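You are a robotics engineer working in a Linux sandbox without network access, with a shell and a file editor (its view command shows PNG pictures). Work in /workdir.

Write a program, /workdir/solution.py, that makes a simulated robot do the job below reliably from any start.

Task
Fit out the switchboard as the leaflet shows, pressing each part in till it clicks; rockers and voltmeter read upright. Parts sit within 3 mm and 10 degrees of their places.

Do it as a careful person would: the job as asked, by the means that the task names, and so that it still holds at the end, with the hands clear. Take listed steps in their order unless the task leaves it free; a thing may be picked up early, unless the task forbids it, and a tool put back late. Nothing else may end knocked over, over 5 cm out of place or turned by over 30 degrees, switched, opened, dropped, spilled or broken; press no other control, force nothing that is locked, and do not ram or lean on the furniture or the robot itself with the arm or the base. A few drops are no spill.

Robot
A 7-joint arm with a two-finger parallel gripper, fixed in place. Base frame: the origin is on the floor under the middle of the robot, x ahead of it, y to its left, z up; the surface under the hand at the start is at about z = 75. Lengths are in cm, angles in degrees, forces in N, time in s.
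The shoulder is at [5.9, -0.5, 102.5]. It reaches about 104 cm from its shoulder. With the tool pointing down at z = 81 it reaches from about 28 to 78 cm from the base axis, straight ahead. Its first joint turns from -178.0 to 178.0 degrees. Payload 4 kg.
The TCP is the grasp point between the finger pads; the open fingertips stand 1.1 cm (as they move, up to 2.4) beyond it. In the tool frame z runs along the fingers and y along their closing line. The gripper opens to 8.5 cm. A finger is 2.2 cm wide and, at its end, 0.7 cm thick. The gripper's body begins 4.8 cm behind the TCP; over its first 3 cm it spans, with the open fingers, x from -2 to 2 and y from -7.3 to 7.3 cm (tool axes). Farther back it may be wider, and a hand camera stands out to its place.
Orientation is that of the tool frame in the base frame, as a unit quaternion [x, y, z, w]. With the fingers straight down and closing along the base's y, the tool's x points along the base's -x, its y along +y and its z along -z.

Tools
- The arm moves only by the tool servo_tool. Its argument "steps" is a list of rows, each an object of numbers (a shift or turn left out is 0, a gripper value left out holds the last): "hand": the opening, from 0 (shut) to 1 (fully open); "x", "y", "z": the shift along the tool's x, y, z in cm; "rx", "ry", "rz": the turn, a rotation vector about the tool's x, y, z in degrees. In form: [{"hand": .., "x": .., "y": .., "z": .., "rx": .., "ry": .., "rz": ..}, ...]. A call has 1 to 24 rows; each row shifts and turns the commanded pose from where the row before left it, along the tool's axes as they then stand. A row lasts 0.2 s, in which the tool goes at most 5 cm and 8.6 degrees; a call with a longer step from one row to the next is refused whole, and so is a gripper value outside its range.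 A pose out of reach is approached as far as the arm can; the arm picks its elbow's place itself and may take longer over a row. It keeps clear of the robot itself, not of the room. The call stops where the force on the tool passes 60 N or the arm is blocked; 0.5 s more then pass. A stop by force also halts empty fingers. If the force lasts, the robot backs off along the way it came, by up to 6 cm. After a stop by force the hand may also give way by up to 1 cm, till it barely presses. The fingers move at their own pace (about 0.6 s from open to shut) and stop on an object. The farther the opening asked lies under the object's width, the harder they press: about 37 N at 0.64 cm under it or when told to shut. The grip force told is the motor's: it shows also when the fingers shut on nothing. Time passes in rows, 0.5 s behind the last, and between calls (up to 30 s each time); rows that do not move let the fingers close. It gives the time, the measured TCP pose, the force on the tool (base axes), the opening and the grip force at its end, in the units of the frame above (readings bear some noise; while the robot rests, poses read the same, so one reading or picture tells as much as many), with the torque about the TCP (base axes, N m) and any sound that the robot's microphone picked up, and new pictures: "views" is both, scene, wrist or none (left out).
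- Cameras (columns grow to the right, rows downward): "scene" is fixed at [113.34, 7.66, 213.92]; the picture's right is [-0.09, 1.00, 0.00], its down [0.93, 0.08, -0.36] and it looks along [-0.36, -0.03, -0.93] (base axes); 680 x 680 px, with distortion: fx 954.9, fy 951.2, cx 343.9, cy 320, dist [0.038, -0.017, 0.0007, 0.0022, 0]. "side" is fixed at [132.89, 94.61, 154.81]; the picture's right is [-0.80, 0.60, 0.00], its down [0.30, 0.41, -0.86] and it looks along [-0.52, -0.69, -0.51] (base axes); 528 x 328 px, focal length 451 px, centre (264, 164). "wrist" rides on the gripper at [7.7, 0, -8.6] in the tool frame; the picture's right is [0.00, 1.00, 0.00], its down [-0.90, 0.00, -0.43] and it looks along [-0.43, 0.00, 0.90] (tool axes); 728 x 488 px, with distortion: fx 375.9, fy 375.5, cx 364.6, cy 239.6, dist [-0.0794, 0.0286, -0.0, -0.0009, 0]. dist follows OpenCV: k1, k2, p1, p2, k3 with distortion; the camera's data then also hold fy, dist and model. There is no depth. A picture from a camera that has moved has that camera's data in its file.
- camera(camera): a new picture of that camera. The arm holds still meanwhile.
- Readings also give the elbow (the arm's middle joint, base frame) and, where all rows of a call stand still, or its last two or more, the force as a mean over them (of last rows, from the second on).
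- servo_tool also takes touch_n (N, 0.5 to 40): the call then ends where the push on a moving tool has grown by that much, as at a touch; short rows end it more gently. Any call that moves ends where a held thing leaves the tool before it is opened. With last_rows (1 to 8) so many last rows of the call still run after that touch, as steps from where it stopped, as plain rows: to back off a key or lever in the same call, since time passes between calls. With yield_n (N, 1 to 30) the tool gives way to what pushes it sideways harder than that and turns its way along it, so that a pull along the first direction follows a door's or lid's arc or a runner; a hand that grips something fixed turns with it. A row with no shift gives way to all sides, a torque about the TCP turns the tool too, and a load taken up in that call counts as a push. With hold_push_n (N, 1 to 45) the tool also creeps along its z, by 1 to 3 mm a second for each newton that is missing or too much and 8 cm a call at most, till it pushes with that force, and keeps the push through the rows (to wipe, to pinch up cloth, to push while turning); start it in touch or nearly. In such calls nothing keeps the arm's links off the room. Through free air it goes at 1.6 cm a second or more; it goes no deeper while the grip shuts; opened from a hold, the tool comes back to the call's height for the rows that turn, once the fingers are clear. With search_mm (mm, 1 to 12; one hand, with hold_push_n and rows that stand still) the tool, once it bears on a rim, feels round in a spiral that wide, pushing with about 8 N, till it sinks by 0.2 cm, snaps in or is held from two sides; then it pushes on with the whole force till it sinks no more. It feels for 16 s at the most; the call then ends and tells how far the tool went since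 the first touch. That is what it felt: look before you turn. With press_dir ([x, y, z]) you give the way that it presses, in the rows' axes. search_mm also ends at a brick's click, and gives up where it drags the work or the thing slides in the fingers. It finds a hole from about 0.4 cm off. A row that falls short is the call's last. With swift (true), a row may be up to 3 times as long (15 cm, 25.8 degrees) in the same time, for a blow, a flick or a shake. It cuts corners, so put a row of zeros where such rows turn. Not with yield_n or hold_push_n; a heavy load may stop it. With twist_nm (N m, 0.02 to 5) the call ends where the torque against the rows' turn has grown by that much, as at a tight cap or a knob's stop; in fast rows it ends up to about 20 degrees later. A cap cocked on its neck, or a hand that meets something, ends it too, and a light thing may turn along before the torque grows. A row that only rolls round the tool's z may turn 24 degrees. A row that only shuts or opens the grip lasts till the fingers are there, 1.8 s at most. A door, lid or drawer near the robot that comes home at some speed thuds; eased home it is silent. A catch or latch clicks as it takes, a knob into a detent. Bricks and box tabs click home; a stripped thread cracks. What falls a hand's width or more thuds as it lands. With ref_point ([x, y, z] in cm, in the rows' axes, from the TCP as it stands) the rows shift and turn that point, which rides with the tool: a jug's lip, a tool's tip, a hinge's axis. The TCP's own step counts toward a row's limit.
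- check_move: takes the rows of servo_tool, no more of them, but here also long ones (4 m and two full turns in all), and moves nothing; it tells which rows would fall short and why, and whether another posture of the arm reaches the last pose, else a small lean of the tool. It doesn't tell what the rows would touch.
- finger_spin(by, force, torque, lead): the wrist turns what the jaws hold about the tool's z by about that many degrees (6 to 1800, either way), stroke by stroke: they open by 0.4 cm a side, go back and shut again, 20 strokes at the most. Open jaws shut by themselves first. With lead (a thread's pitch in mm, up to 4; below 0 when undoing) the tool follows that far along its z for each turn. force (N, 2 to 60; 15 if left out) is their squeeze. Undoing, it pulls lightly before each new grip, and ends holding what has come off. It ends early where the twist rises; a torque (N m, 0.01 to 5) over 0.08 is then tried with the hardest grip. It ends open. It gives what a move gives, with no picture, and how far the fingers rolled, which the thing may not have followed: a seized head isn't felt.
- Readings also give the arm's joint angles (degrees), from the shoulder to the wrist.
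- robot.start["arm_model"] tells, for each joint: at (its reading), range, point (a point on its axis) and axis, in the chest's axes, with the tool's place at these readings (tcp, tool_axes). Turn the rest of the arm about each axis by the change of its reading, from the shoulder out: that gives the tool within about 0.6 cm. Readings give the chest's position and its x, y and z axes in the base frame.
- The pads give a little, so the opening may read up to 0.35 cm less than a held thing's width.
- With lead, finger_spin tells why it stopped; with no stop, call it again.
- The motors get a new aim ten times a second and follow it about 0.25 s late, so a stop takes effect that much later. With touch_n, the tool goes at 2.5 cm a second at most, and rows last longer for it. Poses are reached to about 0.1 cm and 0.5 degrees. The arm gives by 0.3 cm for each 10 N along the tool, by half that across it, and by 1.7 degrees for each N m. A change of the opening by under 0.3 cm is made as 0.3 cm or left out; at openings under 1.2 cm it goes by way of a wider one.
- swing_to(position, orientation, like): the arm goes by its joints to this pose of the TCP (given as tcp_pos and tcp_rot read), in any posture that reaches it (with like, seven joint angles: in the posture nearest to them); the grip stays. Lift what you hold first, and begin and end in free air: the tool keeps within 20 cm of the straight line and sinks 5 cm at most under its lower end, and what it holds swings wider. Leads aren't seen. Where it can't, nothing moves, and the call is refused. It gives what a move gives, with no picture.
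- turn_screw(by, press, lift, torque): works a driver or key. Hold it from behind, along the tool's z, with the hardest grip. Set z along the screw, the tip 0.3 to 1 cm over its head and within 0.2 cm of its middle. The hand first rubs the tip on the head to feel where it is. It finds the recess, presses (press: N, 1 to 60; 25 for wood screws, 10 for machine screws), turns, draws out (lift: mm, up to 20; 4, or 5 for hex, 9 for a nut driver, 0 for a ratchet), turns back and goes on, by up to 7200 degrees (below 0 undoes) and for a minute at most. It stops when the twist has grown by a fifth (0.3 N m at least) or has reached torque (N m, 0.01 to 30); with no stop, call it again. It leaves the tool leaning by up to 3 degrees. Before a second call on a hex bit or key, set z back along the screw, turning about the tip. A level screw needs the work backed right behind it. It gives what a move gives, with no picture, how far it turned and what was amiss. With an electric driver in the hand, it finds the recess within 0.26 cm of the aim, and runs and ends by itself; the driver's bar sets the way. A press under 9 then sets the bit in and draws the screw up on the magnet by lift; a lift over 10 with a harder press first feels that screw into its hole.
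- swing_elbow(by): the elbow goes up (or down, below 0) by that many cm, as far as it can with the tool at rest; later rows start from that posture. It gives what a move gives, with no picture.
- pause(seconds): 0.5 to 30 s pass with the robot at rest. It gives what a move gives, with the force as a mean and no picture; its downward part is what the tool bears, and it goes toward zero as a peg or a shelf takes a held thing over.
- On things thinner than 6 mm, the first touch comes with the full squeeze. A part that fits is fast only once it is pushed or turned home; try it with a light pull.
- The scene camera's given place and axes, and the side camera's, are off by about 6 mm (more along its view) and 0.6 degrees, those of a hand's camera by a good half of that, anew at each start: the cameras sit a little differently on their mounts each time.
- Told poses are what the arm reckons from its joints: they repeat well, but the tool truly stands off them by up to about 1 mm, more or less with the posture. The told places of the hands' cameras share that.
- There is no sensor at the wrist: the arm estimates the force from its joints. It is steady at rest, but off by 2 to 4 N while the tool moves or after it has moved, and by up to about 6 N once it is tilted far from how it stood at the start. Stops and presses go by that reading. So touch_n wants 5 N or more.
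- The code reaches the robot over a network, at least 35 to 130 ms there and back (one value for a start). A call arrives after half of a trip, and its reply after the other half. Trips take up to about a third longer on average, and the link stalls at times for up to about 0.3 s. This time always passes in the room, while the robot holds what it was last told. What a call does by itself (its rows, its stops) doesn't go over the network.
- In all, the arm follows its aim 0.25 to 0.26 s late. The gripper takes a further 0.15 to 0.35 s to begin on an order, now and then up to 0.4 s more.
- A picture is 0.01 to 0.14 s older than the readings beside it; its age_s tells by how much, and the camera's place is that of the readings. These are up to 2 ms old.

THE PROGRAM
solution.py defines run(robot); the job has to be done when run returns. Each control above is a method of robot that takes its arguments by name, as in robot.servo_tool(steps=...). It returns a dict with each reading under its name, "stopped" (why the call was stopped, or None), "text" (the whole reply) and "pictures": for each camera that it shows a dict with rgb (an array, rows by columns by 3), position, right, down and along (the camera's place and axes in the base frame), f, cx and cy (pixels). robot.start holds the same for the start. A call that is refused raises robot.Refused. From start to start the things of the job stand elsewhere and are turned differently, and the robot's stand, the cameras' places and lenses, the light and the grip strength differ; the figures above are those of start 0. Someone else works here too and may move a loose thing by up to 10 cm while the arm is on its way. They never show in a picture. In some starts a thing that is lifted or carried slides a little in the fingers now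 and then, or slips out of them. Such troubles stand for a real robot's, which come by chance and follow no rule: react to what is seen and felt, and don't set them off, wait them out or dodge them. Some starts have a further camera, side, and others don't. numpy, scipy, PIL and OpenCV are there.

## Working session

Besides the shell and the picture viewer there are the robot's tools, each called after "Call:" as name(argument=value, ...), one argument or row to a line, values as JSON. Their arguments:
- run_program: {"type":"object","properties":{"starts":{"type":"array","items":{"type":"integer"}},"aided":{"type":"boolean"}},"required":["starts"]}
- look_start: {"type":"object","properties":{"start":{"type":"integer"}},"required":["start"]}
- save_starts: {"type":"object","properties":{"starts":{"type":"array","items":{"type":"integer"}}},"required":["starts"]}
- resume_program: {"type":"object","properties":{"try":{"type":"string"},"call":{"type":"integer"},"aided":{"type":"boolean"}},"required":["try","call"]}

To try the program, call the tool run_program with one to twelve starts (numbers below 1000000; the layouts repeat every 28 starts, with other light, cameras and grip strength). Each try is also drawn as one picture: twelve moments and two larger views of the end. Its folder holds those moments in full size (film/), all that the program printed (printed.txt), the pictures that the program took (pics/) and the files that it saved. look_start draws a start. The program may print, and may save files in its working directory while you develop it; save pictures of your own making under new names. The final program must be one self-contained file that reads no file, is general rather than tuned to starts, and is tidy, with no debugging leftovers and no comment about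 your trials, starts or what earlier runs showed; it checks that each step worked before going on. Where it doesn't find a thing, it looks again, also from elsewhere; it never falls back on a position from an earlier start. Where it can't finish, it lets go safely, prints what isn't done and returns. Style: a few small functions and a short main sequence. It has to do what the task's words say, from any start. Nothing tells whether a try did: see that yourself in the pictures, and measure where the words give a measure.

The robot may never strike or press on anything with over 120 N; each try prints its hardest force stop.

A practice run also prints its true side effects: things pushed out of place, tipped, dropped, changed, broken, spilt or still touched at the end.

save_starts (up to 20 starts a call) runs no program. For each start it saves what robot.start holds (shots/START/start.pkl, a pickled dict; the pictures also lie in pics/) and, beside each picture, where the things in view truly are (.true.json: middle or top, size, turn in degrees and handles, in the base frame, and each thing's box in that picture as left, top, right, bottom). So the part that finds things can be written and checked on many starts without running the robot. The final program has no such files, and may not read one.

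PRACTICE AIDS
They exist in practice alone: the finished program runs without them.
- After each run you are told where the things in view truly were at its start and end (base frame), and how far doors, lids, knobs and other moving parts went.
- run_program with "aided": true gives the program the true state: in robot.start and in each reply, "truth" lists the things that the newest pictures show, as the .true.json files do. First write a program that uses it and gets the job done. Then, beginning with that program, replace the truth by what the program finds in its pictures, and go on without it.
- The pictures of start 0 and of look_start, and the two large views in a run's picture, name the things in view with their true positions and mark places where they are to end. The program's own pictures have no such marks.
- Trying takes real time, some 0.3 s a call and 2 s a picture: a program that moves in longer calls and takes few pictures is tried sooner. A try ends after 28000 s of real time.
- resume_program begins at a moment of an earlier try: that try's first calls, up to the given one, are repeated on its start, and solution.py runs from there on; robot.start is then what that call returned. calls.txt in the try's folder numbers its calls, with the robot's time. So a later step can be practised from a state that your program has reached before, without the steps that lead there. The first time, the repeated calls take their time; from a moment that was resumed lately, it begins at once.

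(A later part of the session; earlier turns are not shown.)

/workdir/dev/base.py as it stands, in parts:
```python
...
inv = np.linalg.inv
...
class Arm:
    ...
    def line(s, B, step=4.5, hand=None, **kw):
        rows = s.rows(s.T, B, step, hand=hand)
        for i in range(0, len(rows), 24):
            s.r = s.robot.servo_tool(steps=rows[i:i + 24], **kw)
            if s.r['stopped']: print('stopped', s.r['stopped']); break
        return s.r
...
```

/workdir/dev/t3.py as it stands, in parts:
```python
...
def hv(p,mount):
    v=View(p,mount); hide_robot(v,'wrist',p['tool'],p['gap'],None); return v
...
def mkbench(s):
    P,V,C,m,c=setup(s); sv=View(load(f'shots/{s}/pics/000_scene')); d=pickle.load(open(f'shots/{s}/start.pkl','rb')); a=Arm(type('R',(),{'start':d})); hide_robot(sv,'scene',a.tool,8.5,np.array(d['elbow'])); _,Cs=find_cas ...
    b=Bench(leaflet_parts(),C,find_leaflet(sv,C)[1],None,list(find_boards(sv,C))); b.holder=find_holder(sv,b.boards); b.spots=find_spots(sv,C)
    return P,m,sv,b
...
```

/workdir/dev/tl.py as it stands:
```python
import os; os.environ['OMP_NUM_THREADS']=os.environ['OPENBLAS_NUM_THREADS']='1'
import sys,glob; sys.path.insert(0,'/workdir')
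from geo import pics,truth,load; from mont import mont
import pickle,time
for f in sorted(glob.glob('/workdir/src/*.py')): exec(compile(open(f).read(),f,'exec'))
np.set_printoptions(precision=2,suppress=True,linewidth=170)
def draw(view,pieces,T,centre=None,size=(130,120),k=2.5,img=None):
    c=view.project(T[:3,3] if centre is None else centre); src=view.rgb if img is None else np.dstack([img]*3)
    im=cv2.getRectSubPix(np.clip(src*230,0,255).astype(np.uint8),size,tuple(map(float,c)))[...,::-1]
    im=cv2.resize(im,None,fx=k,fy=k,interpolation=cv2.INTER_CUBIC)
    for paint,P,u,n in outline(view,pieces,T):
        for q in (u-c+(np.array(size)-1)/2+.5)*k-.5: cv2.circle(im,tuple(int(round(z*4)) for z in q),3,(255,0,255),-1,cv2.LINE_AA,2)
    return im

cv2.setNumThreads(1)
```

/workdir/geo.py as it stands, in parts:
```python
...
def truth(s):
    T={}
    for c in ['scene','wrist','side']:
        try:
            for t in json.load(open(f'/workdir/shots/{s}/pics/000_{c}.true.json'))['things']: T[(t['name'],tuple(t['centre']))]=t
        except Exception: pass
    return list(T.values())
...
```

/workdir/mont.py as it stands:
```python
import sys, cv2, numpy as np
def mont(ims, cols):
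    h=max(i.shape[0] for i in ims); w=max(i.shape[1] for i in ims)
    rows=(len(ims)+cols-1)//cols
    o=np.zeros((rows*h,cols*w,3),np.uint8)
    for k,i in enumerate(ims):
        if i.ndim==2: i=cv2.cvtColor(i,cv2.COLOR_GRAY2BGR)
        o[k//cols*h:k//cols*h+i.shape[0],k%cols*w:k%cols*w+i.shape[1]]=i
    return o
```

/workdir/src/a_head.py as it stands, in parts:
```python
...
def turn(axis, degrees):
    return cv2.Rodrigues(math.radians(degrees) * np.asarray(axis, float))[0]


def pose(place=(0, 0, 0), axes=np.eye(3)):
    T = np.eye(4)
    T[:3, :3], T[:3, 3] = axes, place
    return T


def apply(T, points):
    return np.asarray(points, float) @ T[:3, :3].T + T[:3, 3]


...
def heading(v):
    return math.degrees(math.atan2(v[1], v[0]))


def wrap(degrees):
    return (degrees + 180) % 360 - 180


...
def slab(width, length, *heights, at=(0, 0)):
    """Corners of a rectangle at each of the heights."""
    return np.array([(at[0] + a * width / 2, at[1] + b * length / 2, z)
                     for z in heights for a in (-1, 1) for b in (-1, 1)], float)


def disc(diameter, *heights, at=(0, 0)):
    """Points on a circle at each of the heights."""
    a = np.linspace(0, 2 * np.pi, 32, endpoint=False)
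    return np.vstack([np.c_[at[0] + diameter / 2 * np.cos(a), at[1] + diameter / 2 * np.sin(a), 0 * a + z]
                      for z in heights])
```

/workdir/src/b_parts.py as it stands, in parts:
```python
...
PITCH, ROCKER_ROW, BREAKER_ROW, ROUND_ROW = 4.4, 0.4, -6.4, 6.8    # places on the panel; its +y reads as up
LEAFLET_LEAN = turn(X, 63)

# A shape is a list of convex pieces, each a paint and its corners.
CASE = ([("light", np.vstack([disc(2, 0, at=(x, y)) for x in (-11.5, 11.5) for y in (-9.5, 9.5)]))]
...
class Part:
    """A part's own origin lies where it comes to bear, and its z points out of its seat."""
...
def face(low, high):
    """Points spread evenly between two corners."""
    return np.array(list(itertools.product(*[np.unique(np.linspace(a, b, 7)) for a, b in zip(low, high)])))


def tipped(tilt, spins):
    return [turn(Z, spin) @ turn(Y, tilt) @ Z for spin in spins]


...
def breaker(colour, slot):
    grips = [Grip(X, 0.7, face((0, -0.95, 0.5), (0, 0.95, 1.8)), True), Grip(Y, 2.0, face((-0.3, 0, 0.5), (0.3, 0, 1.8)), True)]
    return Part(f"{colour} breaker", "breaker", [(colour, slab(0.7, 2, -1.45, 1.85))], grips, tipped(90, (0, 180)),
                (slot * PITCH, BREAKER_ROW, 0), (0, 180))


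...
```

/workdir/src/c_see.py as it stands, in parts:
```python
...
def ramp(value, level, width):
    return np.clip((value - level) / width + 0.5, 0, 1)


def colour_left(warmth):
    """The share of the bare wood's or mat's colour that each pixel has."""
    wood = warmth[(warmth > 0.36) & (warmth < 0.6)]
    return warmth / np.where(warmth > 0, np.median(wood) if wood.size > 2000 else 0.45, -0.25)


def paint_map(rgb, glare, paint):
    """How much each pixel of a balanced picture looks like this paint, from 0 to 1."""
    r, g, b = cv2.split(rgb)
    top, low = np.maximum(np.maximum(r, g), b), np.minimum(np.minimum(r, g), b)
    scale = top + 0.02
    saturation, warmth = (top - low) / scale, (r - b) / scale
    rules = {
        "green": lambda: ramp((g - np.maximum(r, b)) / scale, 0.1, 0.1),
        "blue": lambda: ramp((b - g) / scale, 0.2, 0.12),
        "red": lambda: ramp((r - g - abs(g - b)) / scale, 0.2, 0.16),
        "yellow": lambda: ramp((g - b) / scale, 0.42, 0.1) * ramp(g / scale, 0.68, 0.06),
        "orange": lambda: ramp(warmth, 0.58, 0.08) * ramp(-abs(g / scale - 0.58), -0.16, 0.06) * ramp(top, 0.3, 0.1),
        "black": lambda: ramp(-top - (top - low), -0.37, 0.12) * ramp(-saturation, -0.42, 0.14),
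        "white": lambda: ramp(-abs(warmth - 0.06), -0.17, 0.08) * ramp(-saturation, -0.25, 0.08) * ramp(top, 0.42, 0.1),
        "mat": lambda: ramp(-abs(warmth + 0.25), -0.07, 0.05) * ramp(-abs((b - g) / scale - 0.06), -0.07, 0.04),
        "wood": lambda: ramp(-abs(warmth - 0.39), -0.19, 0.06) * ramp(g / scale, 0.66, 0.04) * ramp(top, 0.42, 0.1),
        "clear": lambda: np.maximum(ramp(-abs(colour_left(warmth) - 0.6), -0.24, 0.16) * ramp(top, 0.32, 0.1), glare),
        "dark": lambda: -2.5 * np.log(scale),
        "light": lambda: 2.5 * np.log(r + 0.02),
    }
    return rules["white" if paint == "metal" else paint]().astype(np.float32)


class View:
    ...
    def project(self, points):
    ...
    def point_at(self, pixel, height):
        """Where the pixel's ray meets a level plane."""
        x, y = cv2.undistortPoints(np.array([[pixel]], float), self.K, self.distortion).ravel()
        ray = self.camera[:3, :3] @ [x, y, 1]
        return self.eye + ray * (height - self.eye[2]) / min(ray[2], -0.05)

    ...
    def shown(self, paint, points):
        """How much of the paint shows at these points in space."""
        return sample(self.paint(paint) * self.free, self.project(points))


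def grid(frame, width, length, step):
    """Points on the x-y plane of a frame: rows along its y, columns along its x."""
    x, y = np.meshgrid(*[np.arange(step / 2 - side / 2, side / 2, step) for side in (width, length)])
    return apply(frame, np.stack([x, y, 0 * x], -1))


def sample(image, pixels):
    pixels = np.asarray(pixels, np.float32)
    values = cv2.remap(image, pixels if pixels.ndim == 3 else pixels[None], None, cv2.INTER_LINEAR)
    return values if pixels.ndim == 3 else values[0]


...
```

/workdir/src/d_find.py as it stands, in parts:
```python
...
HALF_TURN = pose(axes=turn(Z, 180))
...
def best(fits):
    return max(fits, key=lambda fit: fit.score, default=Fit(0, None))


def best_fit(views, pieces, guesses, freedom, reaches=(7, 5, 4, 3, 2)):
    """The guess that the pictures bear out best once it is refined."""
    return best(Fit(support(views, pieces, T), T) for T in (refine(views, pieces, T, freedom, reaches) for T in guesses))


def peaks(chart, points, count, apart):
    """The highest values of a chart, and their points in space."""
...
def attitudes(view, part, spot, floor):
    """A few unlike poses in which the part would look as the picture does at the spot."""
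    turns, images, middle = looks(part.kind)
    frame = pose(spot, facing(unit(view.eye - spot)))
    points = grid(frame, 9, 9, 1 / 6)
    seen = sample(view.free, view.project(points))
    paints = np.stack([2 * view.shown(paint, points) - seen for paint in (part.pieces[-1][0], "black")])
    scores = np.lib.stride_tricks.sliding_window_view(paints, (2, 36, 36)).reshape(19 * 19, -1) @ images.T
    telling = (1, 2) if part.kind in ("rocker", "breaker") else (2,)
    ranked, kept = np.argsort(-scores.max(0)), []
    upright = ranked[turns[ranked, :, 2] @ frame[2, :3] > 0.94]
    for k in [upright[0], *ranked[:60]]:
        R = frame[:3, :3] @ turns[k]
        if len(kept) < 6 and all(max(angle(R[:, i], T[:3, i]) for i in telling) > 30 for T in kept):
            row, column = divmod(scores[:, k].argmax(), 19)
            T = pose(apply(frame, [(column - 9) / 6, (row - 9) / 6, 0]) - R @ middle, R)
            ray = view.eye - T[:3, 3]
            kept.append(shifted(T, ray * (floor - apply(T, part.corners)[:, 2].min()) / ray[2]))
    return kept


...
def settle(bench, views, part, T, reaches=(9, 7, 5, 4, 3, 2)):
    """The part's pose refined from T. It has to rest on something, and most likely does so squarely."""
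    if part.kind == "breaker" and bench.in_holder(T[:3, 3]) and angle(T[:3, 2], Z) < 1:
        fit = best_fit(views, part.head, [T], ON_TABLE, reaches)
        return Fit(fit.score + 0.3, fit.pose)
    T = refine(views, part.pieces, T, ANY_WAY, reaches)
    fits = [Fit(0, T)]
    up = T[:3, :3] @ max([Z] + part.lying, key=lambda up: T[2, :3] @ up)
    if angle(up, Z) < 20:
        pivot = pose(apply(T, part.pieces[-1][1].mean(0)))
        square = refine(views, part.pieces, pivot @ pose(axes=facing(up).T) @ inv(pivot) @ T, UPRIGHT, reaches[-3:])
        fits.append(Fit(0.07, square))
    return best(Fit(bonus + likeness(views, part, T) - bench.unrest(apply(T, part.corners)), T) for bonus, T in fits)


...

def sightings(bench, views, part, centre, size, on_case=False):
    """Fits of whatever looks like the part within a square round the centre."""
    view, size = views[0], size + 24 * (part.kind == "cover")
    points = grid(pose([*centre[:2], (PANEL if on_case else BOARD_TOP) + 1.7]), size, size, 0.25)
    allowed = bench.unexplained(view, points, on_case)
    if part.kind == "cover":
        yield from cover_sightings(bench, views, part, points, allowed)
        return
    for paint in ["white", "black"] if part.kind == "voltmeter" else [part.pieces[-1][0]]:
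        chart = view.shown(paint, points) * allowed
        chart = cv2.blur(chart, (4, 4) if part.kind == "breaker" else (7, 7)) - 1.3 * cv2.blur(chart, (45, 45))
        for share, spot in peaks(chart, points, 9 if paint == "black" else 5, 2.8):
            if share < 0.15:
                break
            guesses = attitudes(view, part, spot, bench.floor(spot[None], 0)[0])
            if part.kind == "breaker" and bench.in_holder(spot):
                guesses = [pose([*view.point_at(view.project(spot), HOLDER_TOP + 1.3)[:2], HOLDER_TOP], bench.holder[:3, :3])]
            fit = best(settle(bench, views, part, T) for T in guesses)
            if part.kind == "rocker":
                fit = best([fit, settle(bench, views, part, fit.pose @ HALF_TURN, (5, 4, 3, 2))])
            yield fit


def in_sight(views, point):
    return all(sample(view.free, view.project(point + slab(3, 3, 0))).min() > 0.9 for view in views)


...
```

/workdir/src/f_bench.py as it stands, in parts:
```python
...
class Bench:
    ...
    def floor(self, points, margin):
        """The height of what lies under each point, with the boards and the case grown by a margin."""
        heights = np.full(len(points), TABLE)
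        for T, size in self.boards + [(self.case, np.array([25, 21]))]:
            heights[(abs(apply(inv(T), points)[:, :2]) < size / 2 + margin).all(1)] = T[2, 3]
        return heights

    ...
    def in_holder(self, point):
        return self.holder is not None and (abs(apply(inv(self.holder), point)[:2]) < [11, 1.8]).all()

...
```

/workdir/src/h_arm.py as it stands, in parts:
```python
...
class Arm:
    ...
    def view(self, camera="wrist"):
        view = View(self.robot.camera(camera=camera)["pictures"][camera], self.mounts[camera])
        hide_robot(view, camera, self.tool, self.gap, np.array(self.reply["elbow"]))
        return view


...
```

View /workdir/start0/pics/000_scene.png

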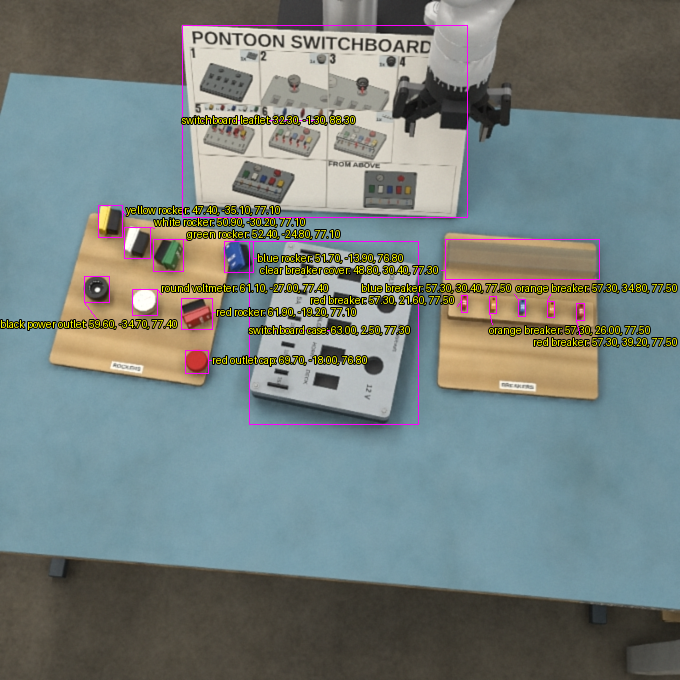

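```bash
cd /workdir; cat > dev/t4.py <<'EOF'
exec(open('/workdir/dev/t3.py').read().split("if __name__=='__main__':\n  for s")[0])
ims=[]
for s in (5,6,11,13,24,27):
    P,m,sv,b=mkbench(s)
    for tag in ('survey2','breakers'):
        p=[p for p in P if p['tag']==tag][0]; v=hv(p,m)
        TR=[t for t in truth(s) if t['name'].endswith(' breaker')]
        TR.sort(key=lambda t:t['name'])
        for t in TR:
            T=pose([*t['centre'][:2],HOLDER_TOP],turn(Z,t['yaw']))
            c=v.project(apply(T,[0,0,1.2])); k=2 if tag=='survey2' else 1
            im=cv2.getRectSubPix(np.clip(v.rgb*230,0,255).astype(np.uint8),(64//k,64//k),tuple(map(float,c)))[...,::-1]
            ims.append(cv2.resize(im,(128,128),interpolation=cv2.INTER_CUBIC))
        print(s,tag,[(t['name'][:3],np.median(sample(v.rgb,v.project(apply(pose([*t['centre'][:2],HOLDER_TOP],turn(Z,t['yaw'])),face((-.15,-.8,1.85),(.15,.8,1.85))))),0)) for t in TR[::2]], apply(inv(b.holder),[t['centre'] for t in TR])[:,:2].ravel())
cv2.imwrite('v/brk.png',mont(ims,10))
EOF
python3 dev/t4.py
```

```text
5 survey2 [('blu', array([0.6, 0.7, 0.9], dtype=float32)), ('ora', array([0.95, 0.7 , 0.41], dtype=float32)), ('red', array([0.84, 0.39, 0.36], dtype=float32))] [ 0.47  0.34  4.86  0.34 -3.91  0.34 -8.37  0.41  9.24  0.2 ]
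5 breakers [('blu', array([0.61, 0.71, 0.94], dtype=float32)), ('ora', array([0.99, 0.7 , 0.35], dtype=float32)), ('red', array([0.89, 0.32, 0.31], dtype=float32))] [ 0.47  0.34  4.86  0.34 -3.91  0.34 -8.37  0.41  9.24  0.2 ]
6 survey2 [('blu', array([0.66, 0.72, 0.88], dtype=float32)), ('ora', array([0.88, 0.75, 0.53], dtype=float32)), ('red', array([0.76, 0.38, 0.34], dtype=float32))] [-0.22  0.06  4.18  0.06 -4.62  0.06 -9.02  0.06  8.58  0.06]
6 breakers [('blu', array([0.65, 0.72, 0.93], dtype=float32)), ('ora', array([0.92, 0.7 , 0.41], dtype=float32)), ('red', array([0.81, 0.29, 0.28], dtype=float32))] [-0.22  0.06  4.18  0.06 -4.62  0.06 -9.02  0.06  8.58  0.06]
11 survey2 [('blu', array([0.64, 0.71, 0.94], dtype=float32)), ('ora', array([1.06, 0.69, 0.35], dtype=float32)), ('red', array([0.87, 0.42, 0.38], dtype=float32))] [ 0.08  0.09  4.48 -0.01 -4.32  0.09 -8.72  0.09  8.88 -0.01]
11 breakers [('blu', array([0.62, 0.7 , 0.95], dtype=float32)), ('ora', array([1.1 , 0.69, 0.3 ], dtype=float32)), ('red', array([0.86, 0.27, 0.24], dtype=float32))] [ 0.08  0.09  4.48 -0.01 -4.32  0.09 -8.72  0.09  8.88 -0.01]
13 survey2 [('blu', array([0.66, 0.75, 0.96], dtype=float32)), ('ora', array([1.11, 0.73, 0.39], dtype=float32)), ('red', array([0.92, 0.46, 0.43], dtype=float32))] [ 0.17  0.17  4.63  0.24 -4.21  0.17 -8.6   0.17  9.01  0.24]
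13 breakers [('blu', array([0.64, 0.76, 1.05], dtype=float32)), ('ora', array([1.21, 0.77, 0.34], dtype=float32)), ('red', array([0.9 , 0.29, 0.28], dtype=float32))] [ 0.17  0.17  4.63  0.24 -4.21  0.17 -8.6   0.17  9.01  0.24]
24 survey2 [('blu', array([0.7 , 0.76, 0.96], dtype=float32)), ('ora', array([1.08, 0.73, 0.42], dtype=float32)), ('red', array([0.85, 0.32, 0.29], dtype=float32))] [-0.31  0.02  4.09 -0.08 -4.71  0.02 -9.11  0.02  8.49 -0.08]
24 breakers [('blu', array([0.67, 0.74, 0.97], dtype=float32)), ('ora', array([1.09, 0.7 , 0.32], dtype=float32)), ('red', array([0.86, 0.28, 0.26], dtype=float32))] [-0.31  0.02  4.09 -0.08 -4.71  0.02 -9.11  0.02  8.49 -0.08]
27 survey2 [('blu', array([0.56, 0.67, 0.95], dtype=float32)), ('ora', array([1.12, 0.74, 0.37], dtype=float32)), ('red', array([0.87, 0.28, 0.25], dtype=float32))] [-0.4   0.08  4.    0.08 -4.8   0.08 -9.2   0.08  8.4   0.08]
27 breakers [('blu', array([0.58, 0.72, 1.05], dtype=float32)), ('ora', array([1.25, 0.77, 0.32], dtype=float32)), ('red', array([0.94, 0.26, 0.23], dtype=float32))] [-0.4   0.08  4.    0.08 -4.8   0.08 -9.2   0.08  8.4   0.08]
```

View /workdir/v/brk.png

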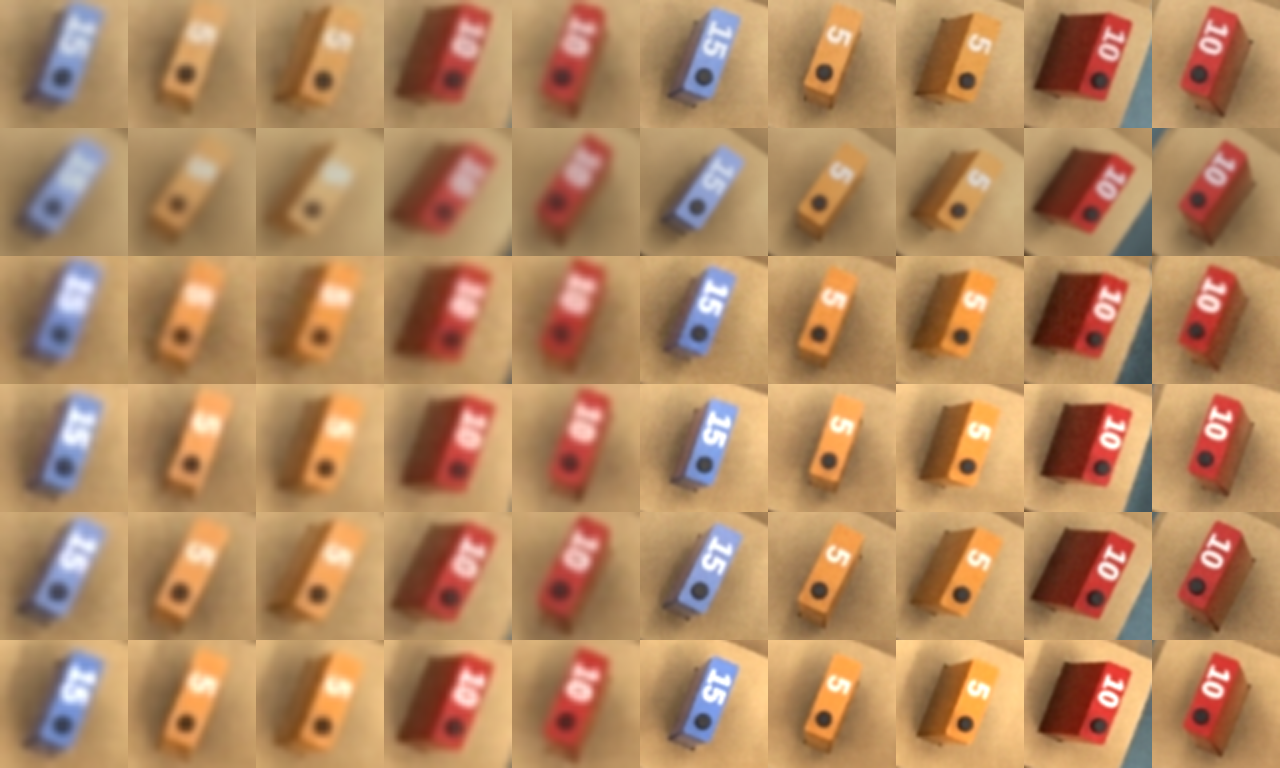

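```bash
cd /workdir; cat > dev/t4.py <<'EOF'
exec(open('/workdir/dev/t3.py').read().split("if __name__=='__main__':\n  for s")[0])
ims=[]
for s in (11,27,24):
    P,m,sv,b=mkbench(s)
    for p in [p for p in P if p['tag']=='breakers'][:1]:
        v=hv(p,m)
        TR=[t for t in truth(s) if t['name'].endswith(' breaker')]
        for t in TR:
            T=pose([*t['centre'][:2],HOLDER_TOP+1.85],turn(Z,t['yaw']))
            im=sample(v.rgb,v.project(grid(T,2,3,0.0125)))[::-1]
            im=np.clip(im*200,0,255).astype(np.uint8)[...,::-1].copy()
            for y in (-1,-.5,0,.5,1): cv2.line(im,(0,int(120-80*y)),(30,int(120-80*y)),(0,255,0),1)
            cv2.line(im,(80,0),(80,20),(0,255,0),1)
            ims.append(im)
cv2.imwrite('v/brk.png',mont(ims,8))
EOF
python3 dev/t4.py; ls v | head -80; grep -n "yaw" runs/005_start4/printed.txt | head
```

```text
a.png
b.png
brk.png
c.png
sc0.png
sc12.png
sc18.png
sc24.png
sc6.png
```

View /workdir/v/brk.png

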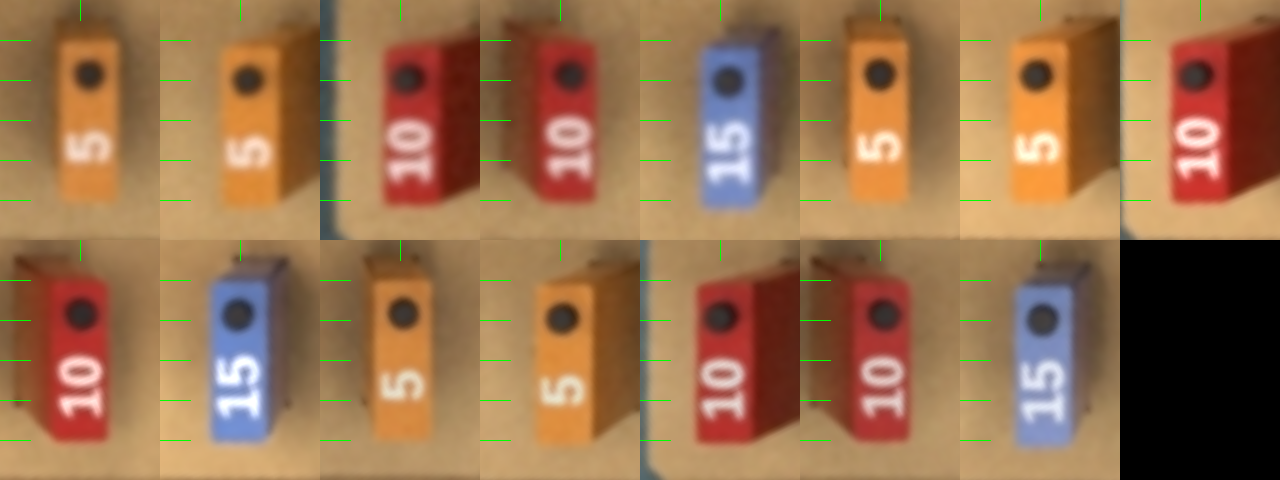

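```bash
cd /workdir; ls runs/003_start0/pics runs/004_start0/pics | head -60
```

```text
runs/003_start0/pics:
000_scene.json
000_scene.png
000_side.json
000_side.png
000_wrist.json
000_wrist.png
003_scene.json
003_scene.png
006_wrist.json
006_wrist.png
009_wrist.json
009_wrist.png
012_wrist.json
012_wrist.png
014_wrist.json
014_wrist.png
016_wrist.json
016_wrist.png

runs/004_start0/pics:
000_scene.json
000_scene.png
000_side.json
000_side.png
000_wrist.json
000_wrist.png
005_wrist.json
005_wrist.png
007_wrist.json
007_wrist.png
010_wrist.json
010_wrist.png
012_wrist.json
012_wrist.png
014_wrist.json
014_wrist.png
017_wrist.json
017_wrist.png
019_wrist.json
019_wrist.png
021_wrist.json
021_wrist.png
024_wrist.json
024_wrist.png
026_wrist.json
026_wrist.png
028_wrist.json
028_wrist.png
030_wrist.json
030_wrist.png
033_wrist.json
033_wrist.png
035_wrist.json
035_wrist.png
037_wrist.json
037_wrist.png
040_wrist.json
040_wrist.png
042_wrist.json
```

```bash
cd /workdir; python3 -c "
import cv2,glob
from mont import mont
f=sorted(glob.glob('runs/003_start0/pics/0*_wrist.png'))[1:]
cv2.imwrite('v/a.png',mont([cv2.resize(cv2.imread(x),None,fx=.55,fy=.55) for x in f],3)); print(f)"
```

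```text
['runs/003_start0/pics/006_wrist.png', 'runs/003_start0/pics/009_wrist.png', 'runs/003_start0/pics/012_wrist.png', 'runs/003_start0/pics/014_wrist.png', 'runs/003_start0/pics/016_wrist.png']
```

View /workdir/v/a.png

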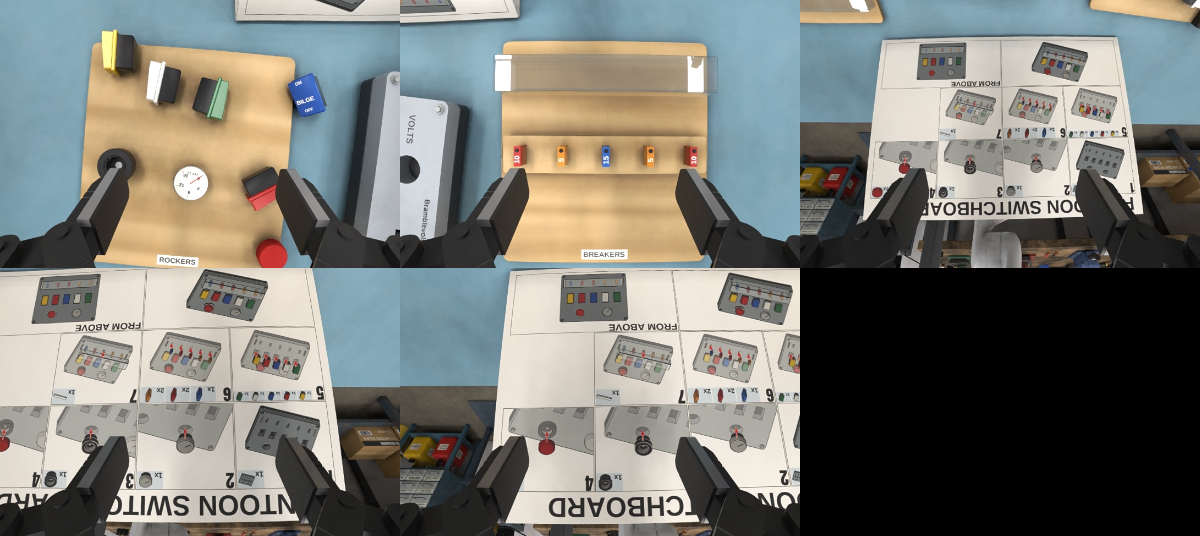

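```bash
cd /workdir; python3 -c "
import cv2
im=cv2.imread('runs/003_start0/pics/016_wrist.png')[0:110,270:440]
im=cv2.rotate(im,cv2.ROTATE_180)
cv2.imwrite('v/a.png',cv2.resize(im,None,fx=6,fy=6,interpolation=cv2.INTER_CUBIC))"
```

```text
(no output)
```

View /workdir/v/a.png

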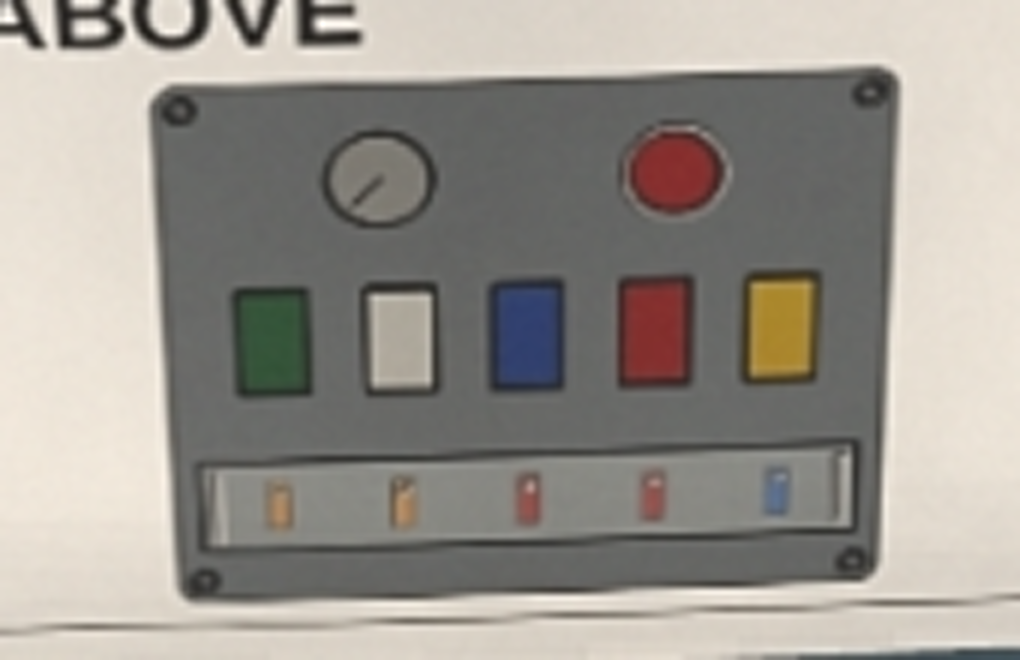

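```bash
cd /workdir; python3 - <<'EOF'
import re
def sub(f,a,b):
    s=open(f).read(); assert s.count(a)==1,(f,a,s.count(a)); open(f,'w').write(s.replace(a,b))
open('dev/ed.py','w').write('''def sub(f,a,b):
    f='/workdir/src/'+[x for x in __import__('os').listdir('/workdir/src') if x.startswith(f)][0]
    s=open(f).read(); assert s.count(a)==1,(f,a,s.count(a)); open(f,'w').write(s.replace(a,b))
''')
EOF
cat > /tmp/e.py <<'EOF'
exec(open('/workdir/dev/ed.py').read())
sub('b_','''    return Part(f"{colour} breaker", "breaker", [(colour, slab(0.7, 2, -1.45, 1.85))], grips, tipped(90, (0, 180)),
                (slot * PITCH, BREAKER_ROW, 0), (0, 180))''','''    pieces = [("dark", BUTTON + disc(0.42, 0)), (colour, slab(0.7, 2, -1.45, 1.85))]
    return Part(f"{colour} breaker", "breaker", pieces, grips, tipped(90, (0, 180)), (slot * PITCH, BREAKER_ROW, 0), (0, 180))''')
sub('b_','''LEAFLET_LEAN = turn(X, 63)
''','''LEAFLET_LEAN = turn(X, 63)
BUTTON = np.array([0, 0.55, 1.87])    # the dark button on a breaker
''')
sub('c_','''ramp((b - g) / scale, 0.2, 0.12)''','''ramp((b - g) / scale, 0.16, 0.1)''')
sub('c_','''ramp(warmth, 0.58, 0.08) * ramp(-abs(g / scale - 0.58), -0.16, 0.06) * ramp(top, 0.3, 0.1),''','''ramp(colour_left(warmth), 1.28, 0.5) * ramp((g - b) / (abs(r - b) + 0.02), 0.33, 0.1) * ramp(-g / scale, -0.8, 0.06),''')
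sub('d_','''def sightings(bench''','''def holder_sightings(bench, views, part):
    """Fits of the breakers of this colour that stand in the holder, each found by its button."""
    for slot in (bench.holder @ pose([k * PITCH, 0, 0]) for k in range(-2, 3)):
        points = grid(slot @ pose(BUTTON[2] * Z), 3, 4, 0.05)
        charts = [view.shown("dark", points) - 3 * view.shown("red", points) for view in views if in_sight([view], slot[:3, 3])]
        spots = [cv2.blur(chart, (7, 7)) - cv2.blur(chart, (17, 17)) for chart in charts]
        depth, button = next(peaks(np.min(spots, 0)[14:-14, 14:-14], points[14:-14, 14:-14], 1, 1)) if spots else (0, None)
        if depth > 0.35:
            guesses = [pose(button, slot[:3, :3]) @ spin @ pose(-BUTTON) for spin in (np.eye(4), HALF_TURN)]
            T = min(guesses, key=lambda T: abs(apply(inv(slot), T[:3, 3])[1]))
            if top_colour(views, T) == part.pieces[-1][0]:
                yield settle(bench, views, part, T, (3, 2, 2))


def top_colour(views, T):
    top = apply(T, face((-0.2, -0.9, 1.85), (0.2, 0.2, 1.85)))
    r, g, b = np.median(np.vstack([sample(view.rgb, view.project(top)) for view in views if in_sight([view], T[:3, 3])]), axis=0)
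    return "blue" if b > r else "red" if g - b < 0.3 * (r - b) else "orange"


def sightings(bench''')
sub('d_','''        return
    for paint in''','''        return
    if part.kind == "breaker" and bench.holder is not None:
        yield from holder_sightings(bench, views, part)
    for paint in''')
sub('d_','''            guesses = attitudes(view, part, spot, bench.floor(spot[None], 0)[0])
            if part.kind == "breaker" and bench.in_holder(spot):
                guesses = [pose([*view.point_at(view.project(spot), HOLDER_TOP + 1.3)[:2], HOLDER_TOP], bench.holder[:3, :3])]
            fit = best(settle(bench, views, part, T) for T in guesses)
            if part.kind == "rocker":''','''            if part.kind == "breaker" and bench.in_holder(spot):
                continue
            fit = best(settle(bench, views, part, T) for T in attitudes(view, part, spot, bench.floor(spot[None], 0)[0]))
            if part.kind in ("rocker", "breaker"):''')
sub('d_','''        return Fit(fit.score + 0.3, fit.pose)''','''        return Fit(fit.score + 0.4, fit.pose)''')
EOF
python3 /tmp/e.py
cat > dev/t4.py <<'EOF'
exec(open('/workdir/dev/t3.py').read().split("if __name__=='__main__':\n  for s")[0])
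for s in (5,6,11,13,24,27):
    P,m,sv,b=mkbench(s)
    TR=[t for t in truth(s) if t['name'].endswith(' breaker')]
    for tag in ('survey2','breakers'):
        vs=[hv(p,m) for p in P if p['tag']==tag]; out=[]
        for part in b.parts[9:13:1]:
            if part is b.parts[11]: continue
            for sc,T in sightings(b,vs,part,b.holder[:3,3],30):
                t=min([t for t in TR if t['name']==part.name],key=lambda t:norm(T[:2,3]-t['centre'][:2]))
                if sc>.3: out.append(f"{part.name[:3]} {sc:.2f} {norm(T[:2,3]-t['centre'][:2]):.2f} {wrap(heading(T[:3,0])-t['yaw']):.0f}")
        print(s,tag,len(vs),out)
EOF
python3 dev/t4.py
```

```text
5 survey2 2 ['ora 0.47 4.95 3', 'ora 1.22 0.11 -1', 'ora 1.21 0.15 -1', 'red 1.18 0.07 -1', 'blu 0.91 0.12 -1']
5 breakers 2 ['ora 1.19 0.10 0', 'ora 1.20 0.17 -0', 'red 1.08 0.15 -0', 'red 1.10 0.09 1', 'blu 0.84 0.14 -1']
6 survey2 2 ['ora 0.46 4.91 5', 'ora 1.05 0.08 1', 'ora 1.11 0.09 0', 'ora 0.55 4.89 6', 'blu 0.87 0.05 -5']
6 breakers 2 ['ora 1.18 0.03 0', 'ora 1.16 0.02 -0', 'red 1.05 0.03 -3', 'red 1.03 0.04 5', 'blu 0.83 0.03 -3']
11 survey2 2 ['ora 0.52 4.86 -178', 'ora 1.19 0.12 -1', 'ora 1.18 0.08 1', 'ora 0.49 4.93 5', 'blu 0.88 0.14 -3']
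11 breakers 2 ['ora 1.09 0.17 1', 'ora 1.18 0.15 0', 'red 1.06 0.14 -1', 'red 1.04 0.17 2', 'blu 0.81 0.16 -3']
13 survey2 2 ['ora 0.46 5.13 5', 'ora 1.20 0.11 -1', 'ora 1.19 0.15 -1', 'ora 0.45 4.98 -4', 'blu 0.92 0.07 -3']
13 breakers 2 ['ora 1.23 0.12 1', 'ora 1.23 0.16 1', 'red 1.10 0.12 1', 'red 1.13 0.14 3', 'blu 0.84 0.08 -0']
24 survey2 2 ['ora 1.17 0.10 -1', 'ora 1.22 0.05 0', 'ora 0.45 5.03 -1', 'red 0.81 0.60 -8', 'blu 0.86 0.10 -3']
24 breakers 2 ['ora 1.21 0.08 0', 'ora 1.21 0.05 1', 'red 1.08 0.05 -2', 'red 1.03 0.05 3', 'blu 0.83 0.08 -1']
27 survey2 2 ['ora 1.17 0.07 -2', 'ora 1.17 0.08 1', 'ora 0.44 4.96 3', 'red 1.19 0.05 0', 'blu 0.94 0.07 -4']
27 breakers 2 ['ora 1.22 0.04 1', 'ora 1.20 0.03 1', 'red 1.13 0.06 0', 'red 1.12 0.04 2', 'blu 0.85 0.05 -0']
```

```bash
cd /workdir; cat > /tmp/e.py <<'EOF'
exec(open('/workdir/dev/ed.py').read())
sub('d_','''        points = grid(slot @ pose(BUTTON[2] * Z), 3, 4, 0.05)
        charts = [view.shown("dark", points) - 3 * view.shown("red", points) for view in views if in_sight([view], slot[:3, 3])]
        spots = [cv2.blur(chart, (7, 7)) - cv2.blur(chart, (17, 17)) for chart in charts]
        depth, button = next(peaks(np.min(spots, 0)[14:-14, 14:-14], points[14:-14, 14:-14], 1, 1)) if spots else (0, None)
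        if depth > 0.35:
''','''        points = grid(slot @ pose(BUTTON[2] * Z), 2.4, 3.2, 0.05)
        charts = [cv2.morphologyEx(view.shown("light", points), cv2.MORPH_BLACKHAT, np.ones((13, 13)))
                  for view in views if in_sight([view], slot[:3, 3])]
        depth, button = next(peaks(cv2.blur(np.min(charts, 0), (7, 7)), points, 1, 1)) if charts else (0, None)
        print(round(depth,2),end=' ')
        if depth > 0.35:
''')
sub('d_','''best_fit(views, part.head, [T], ON_TABLE, reaches)''','''best_fit(views, part.head, [T], ANY_WAY[:, :2], reaches)''')
EOF
python3 /tmp/e.py; python3 dev/t4.py | sed -E 's/^(([0-9.]+ ){5})([0-9.]+ ){10}/\1/'
```

```text
0.84 1.12 0.93 1.18 1.01 5 survey2 2 ['ora 1.21 0.11 -0', 'ora 1.19 0.15 -0', 'red 1.18 0.17 -0', 'red 1.18 0.07 -0', 'blu 0.89 0.12 -0']
1.7 2.0 0.93 2.03 1.9 5 breakers 2 ['ora 1.19 0.10 -0', 'ora 1.20 0.17 -0', 'red 1.08 0.15 -0', 'red 1.11 0.10 -0', 'blu 0.83 0.14 -0']
0.57 0.7 0.65 0.72 0.68 6 survey2 2 ['ora 1.05 0.08 0', 'ora 1.14 0.10 0', 'red 1.17 0.06 0', 'red 1.11 0.13 0', 'blu 0.87 0.06 0']
1.4 1.52 0.91 1.61 1.46 6 breakers 2 ['ora 1.19 0.04 0', 'ora 1.16 0.03 0', 'red 1.04 0.02 0', 'red 1.02 0.07 0', 'blu 0.80 0.02 0']
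0.64 0.77 0.85 0.81 0.65 11 survey2 2 ['ora 1.19 0.12 0', 'ora 1.16 0.09 0', 'red 1.19 0.10 0', 'red 1.18 0.09 0', 'blu 0.90 0.13 0']
1.47 1.68 1.01 1.65 1.49 11 breakers 2 ['ora 1.11 0.18 0', 'ora 1.17 0.16 0', 'red 1.05 0.14 0', 'red 1.01 0.16 0', 'blu 0.60 0.37 -180']
0.76 1.16 1.01 1.11 0.95 13 survey2 2 ['ora 1.20 0.11 0', 'ora 1.18 0.15 0', 'red 1.21 0.12 0', 'red 1.25 0.13 0', 'blu 0.93 0.08 0']
1.63 1.91 1.13 1.97 1.75 13 breakers 2 ['ora 1.23 0.12 0', 'ora 1.21 0.14 0', 'red 1.10 0.14 0', 'red 1.11 0.14 0', 'blu 0.73 0.16 -180']
0.95 1.21 1.03 1.26 1.01 24 survey2 2 ['ora 1.17 0.10 0', 'ora 1.21 0.05 0', 'red 1.23 0.06 0', 'red 1.24 0.07 0', 'blu 0.86 0.11 0']
1.87 2.14 0.93 2.04 1.88 24 breakers 2 ['ora 1.22 0.08 0', 'ora 1.19 0.04 0', 'red 1.08 0.05 0', 'red 1.06 0.06 0', 'blu 0.81 0.08 0']
0.78 1.11 1.09 1.03 0.87 27 survey2 2 ['ora 1.16 0.08 0', 'ora 1.17 0.08 0', 'red 1.22 0.05 0', 'red 1.17 0.06 0', 'blu 0.95 0.08 0']
1.75 2.06 1.35 2.1 1.94 27 breakers 2 ['ora 1.22 0.04 0', 'ora 1.21 0.02 0', 'red 1.13 0.07 0', 'red 1.09 0.04 0', 'blu 0.71 0.11 -180']
```

```bash
cd /workdir; cat > /tmp/e.py <<'EOF'
exec(open('/workdir/dev/ed.py').read())
s=open('src/d_find.py').read()
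a=s.index('def holder_sightings'); b=s.index('def sightings(')
s=s[:a]+'''def top_colour(views, T):
    top = apply(T, face((-0.2, -0.9, 1.85), (0.2, 0.2, 1.85)))
    r, g, b = np.median(np.vstack([sample(view.rgb, view.project(top)) for view in views]), axis=0)
    return "blue" if b > r else "red" if g - b < 0.3 * (r - b) else "orange"


def holder_sightings(bench, views, part):
    """Fits of the breakers of this colour that stand in the holder, each found by its button."""
    for slot in (bench.holder @ pose([k * PITCH, 0, 0]) for k in range(-2, 3)):
        showing = [view for view in views if in_sight([view], slot[:3, 3])]
        if not showing:
            continue
        points = grid(slot @ pose(BUTTON[2] * Z), 2.4, 3.2, 0.05)
        specks = [cv2.morphologyEx(view.shown("dark", points), cv2.MORPH_BLACKHAT, np.ones((13, 13))) for view in showing]
        guesses = [pose(button, slot[:3, :3]) @ spin @ pose(-BUTTON) for spin in (np.eye(4), HALF_TURN)
                   for depth, button in peaks(cv2.blur(np.min(specks, 0), (7, 7)), points, 2, 0.3) if depth > 0.35]
        fit = best(settle(bench, showing, part, T, (3, 2, 2)) for T in guesses if norm(T[:3, 3] - slot[:3, 3]) < 1)
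        if fit.score and top_colour(showing, fit.pose) == part.pieces[-1][0]:
            yield fit


'''+s[b:]
open('src/d_find.py','w').write(s)
EOF
python3 /tmp/e.py; python3 dev/t4.py
```

```text
5 survey2 2 ['ora 1.20 0.16 -0', 'red 1.08 0.16 180', 'red 1.07 0.07 180', 'blu 0.78 0.13 180']
5 breakers 2 ['ora 1.19 0.10 -0', 'ora 0.44 4.29 -0', 'ora 1.20 0.17 -0', 'red 0.57 0.52 -0', 'red 0.67 0.33 180', 'blu 0.73 0.14 180']
6 survey2 2 ['ora 1.13 0.10 0', 'red 1.01 0.13 -180', 'blu 0.77 0.02 -180']
6 breakers 2 ['ora 1.19 0.03 0', 'ora 1.17 0.02 0', 'red 0.54 0.54 0', 'red 0.63 0.60 0', 'blu 0.70 0.02 -180']
11 survey2 2 ['ora 1.09 0.12 -180', 'ora 1.16 0.09 0', 'red 1.08 0.11 -180', 'red 1.09 0.09 -180', 'blu 0.80 0.12 -180']
11 breakers 2 ['ora 1.11 0.17 0', 'ora 1.19 0.15 0', 'red 0.67 0.23 -180', 'red 0.64 0.55 -180', 'blu 0.72 0.20 -180']
13 survey2 2 ['ora 1.18 0.15 0', 'red 1.11 0.13 -180', 'red 1.15 0.13 -180', 'blu 0.81 0.09 -180']
13 breakers 2 ['ora 1.23 0.11 0', 'ora 0.45 4.46 0', 'ora 1.21 0.14 0', 'red 0.69 0.19 -180', 'red 0.71 0.33 0', 'blu 0.76 0.09 -180']
24 survey2 2 ['ora 1.17 0.10 0', 'ora 1.21 0.05 0', 'red 1.13 0.07 -180', 'red 1.13 0.08 -180', 'blu 0.74 0.11 -180']
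24 breakers 2 ['ora 1.22 0.09 0', 'ora 0.45 4.47 0', 'ora 1.19 0.04 0', 'red 0.63 0.52 -180', 'red 0.67 0.25 0', 'blu 0.72 0.10 -180']
27 survey2 2 ['ora 1.08 0.10 -180', 'ora 1.17 0.07 0', 'red 1.11 0.06 -180', 'red 1.07 0.07 -180', 'blu 0.86 0.10 -180']
27 breakers 2 ['ora 1.23 0.04 0', 'ora 1.22 0.02 0', 'red 0.81 0.07 0', 'red 1.01 0.05 -180', 'blu 0.76 0.05 -180']
```

```bash
cd /workdir; sed -i 's/MORPH_BLACKHAT/MORPH_TOPHAT/' src/d_find.py; python3 dev/t4.py
```

```text
5 survey2 2 ['ora 1.21 0.11 -0', 'ora 1.19 0.15 -0', 'red 1.18 0.17 -0', 'red 1.18 0.07 -0', 'blu 0.89 0.12 -0']
5 breakers 2 ['ora 1.19 0.10 -0', 'ora 1.20 0.17 -0', 'red 1.08 0.15 -0', 'red 1.11 0.10 -0', 'blu 0.83 0.14 -0']
6 survey2 2 ['ora 1.05 0.08 0', 'ora 1.14 0.10 0', 'red 1.17 0.06 0', 'red 1.11 0.13 0', 'blu 0.87 0.06 0']
6 breakers 2 ['ora 1.19 0.04 0', 'ora 1.16 0.03 0', 'red 1.04 0.02 0', 'red 1.02 0.07 0', 'blu 0.80 0.02 0']
11 survey2 2 ['ora 1.19 0.12 0', 'ora 1.16 0.09 0', 'red 1.19 0.10 0', 'red 1.18 0.09 0', 'blu 0.91 0.12 0']
11 breakers 2 ['ora 1.12 0.17 0', 'ora 1.17 0.16 0', 'red 1.05 0.14 0', 'red 1.01 0.16 0', 'blu 0.82 0.18 0']
13 survey2 2 ['ora 1.20 0.11 0', 'ora 1.18 0.15 0', 'red 1.21 0.12 0', 'red 1.25 0.13 0', 'blu 0.93 0.08 0']
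13 breakers 2 ['ora 1.23 0.12 0', 'ora 1.21 0.15 0', 'red 1.10 0.14 0', 'red 1.11 0.14 0', 'blu 0.84 0.08 0']
24 survey2 2 ['ora 1.17 0.10 0', 'ora 1.21 0.05 0', 'red 1.23 0.06 0', 'red 1.24 0.07 0', 'blu 0.86 0.11 0']
24 breakers 2 ['ora 1.22 0.08 0', 'ora 1.19 0.04 0', 'red 1.08 0.05 0', 'red 1.06 0.06 0', 'blu 0.81 0.08 0']
27 survey2 2 ['ora 1.16 0.08 0', 'ora 1.17 0.08 0', 'red 1.22 0.05 0', 'red 1.17 0.06 0', 'blu 0.95 0.08 0']
27 breakers 2 ['ora 1.22 0.04 0', 'ora 1.22 0.02 0', 'red 1.13 0.07 0', 'red 1.09 0.04 0', 'blu 0.85 0.05 0']
```

```bash
cd /workdir; cat > dev/t5.py <<'EOF'
exec(open('/workdir/dev/t3.py').read().split("if __name__=='__main__':\n  for s")[0])
ims=[]
for s in (27,6,13):
    P,m,sv,b=mkbench(s)
    ps=[p for p in P if p['tag']=='cover']+[p for p in P if p['tag']=='survey2']
    print(s,[t for t in truth(s) if 'cover' in t['name']],len(ps))
    for p in ps[:3]:
        v=hv(p,m); ims.append(cv2.resize(np.clip(v.rgb*230,0,255).astype(np.uint8)[...,::-1],None,fx=.7,fy=.7))
cv2.imwrite('v/a.png',mont(ims,3))
EOF
python3 dev/t5.py; python3 - <<'EOF'
import sys; sys.path.insert(0,'/workdir')
from geo import *
for s in range(28):
    T={t['name']:t for t in truth(s)}; t=T.get('clear breaker cover')
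    if t and (t['tilt']>0 or abs(t['centre'][2]-77.3)>.1): print(s,t['centre'],t['yaw'],t['tilt'],t['foot_top_z'])
EOF
```

```text
27 [{'name': 'clear breaker cover', 'centre': [70.3, 7.8, 76.9], 'size': [23.3, 3.8, 2.8], 'yaw': -179.0, 'tilt': 18, 'foot_top_z': [75.0, 78.9], 'box': [189, 208, 270, 260]}] 4
6 [{'name': 'clear breaker cover', 'centre': [46.0, 38.4, 77.1], 'size': [23.3, 3.8, 2.8], 'yaw': 89.0, 'tilt': 14, 'foot_top_z': [75.0, 79.3], 'box': [260, 94, 316, 137]}] 4
13 [{'name': 'clear breaker cover', 'centre': [60.9, -12.0, 77.3], 'size': [23.3, 3.8, 2.8], 'yaw': -158.0, 'tilt': 0, 'foot_top_z': [75.9, 78.7], 'box': [269, 85, 341, 117]}] 4
6 [46.0, 38.4, 77.1] 89.0 14 [75.0, 79.3]
9 [44.7, 26.9, 76.9] 93.0 18 [75.0, 78.8]
12 [44.9, 35.1, 76.8] 70.0 15 [75.0, 78.7]
18 [58.4, -12.4, 77.3] -157.0 8 [75.0, 79.5]
20 [44.6, 40.4, 76.8] 54.0 15 [75.0, 78.7]
27 [70.3, 7.8, 76.9] -179.0 18 [75.0, 78.9]
```

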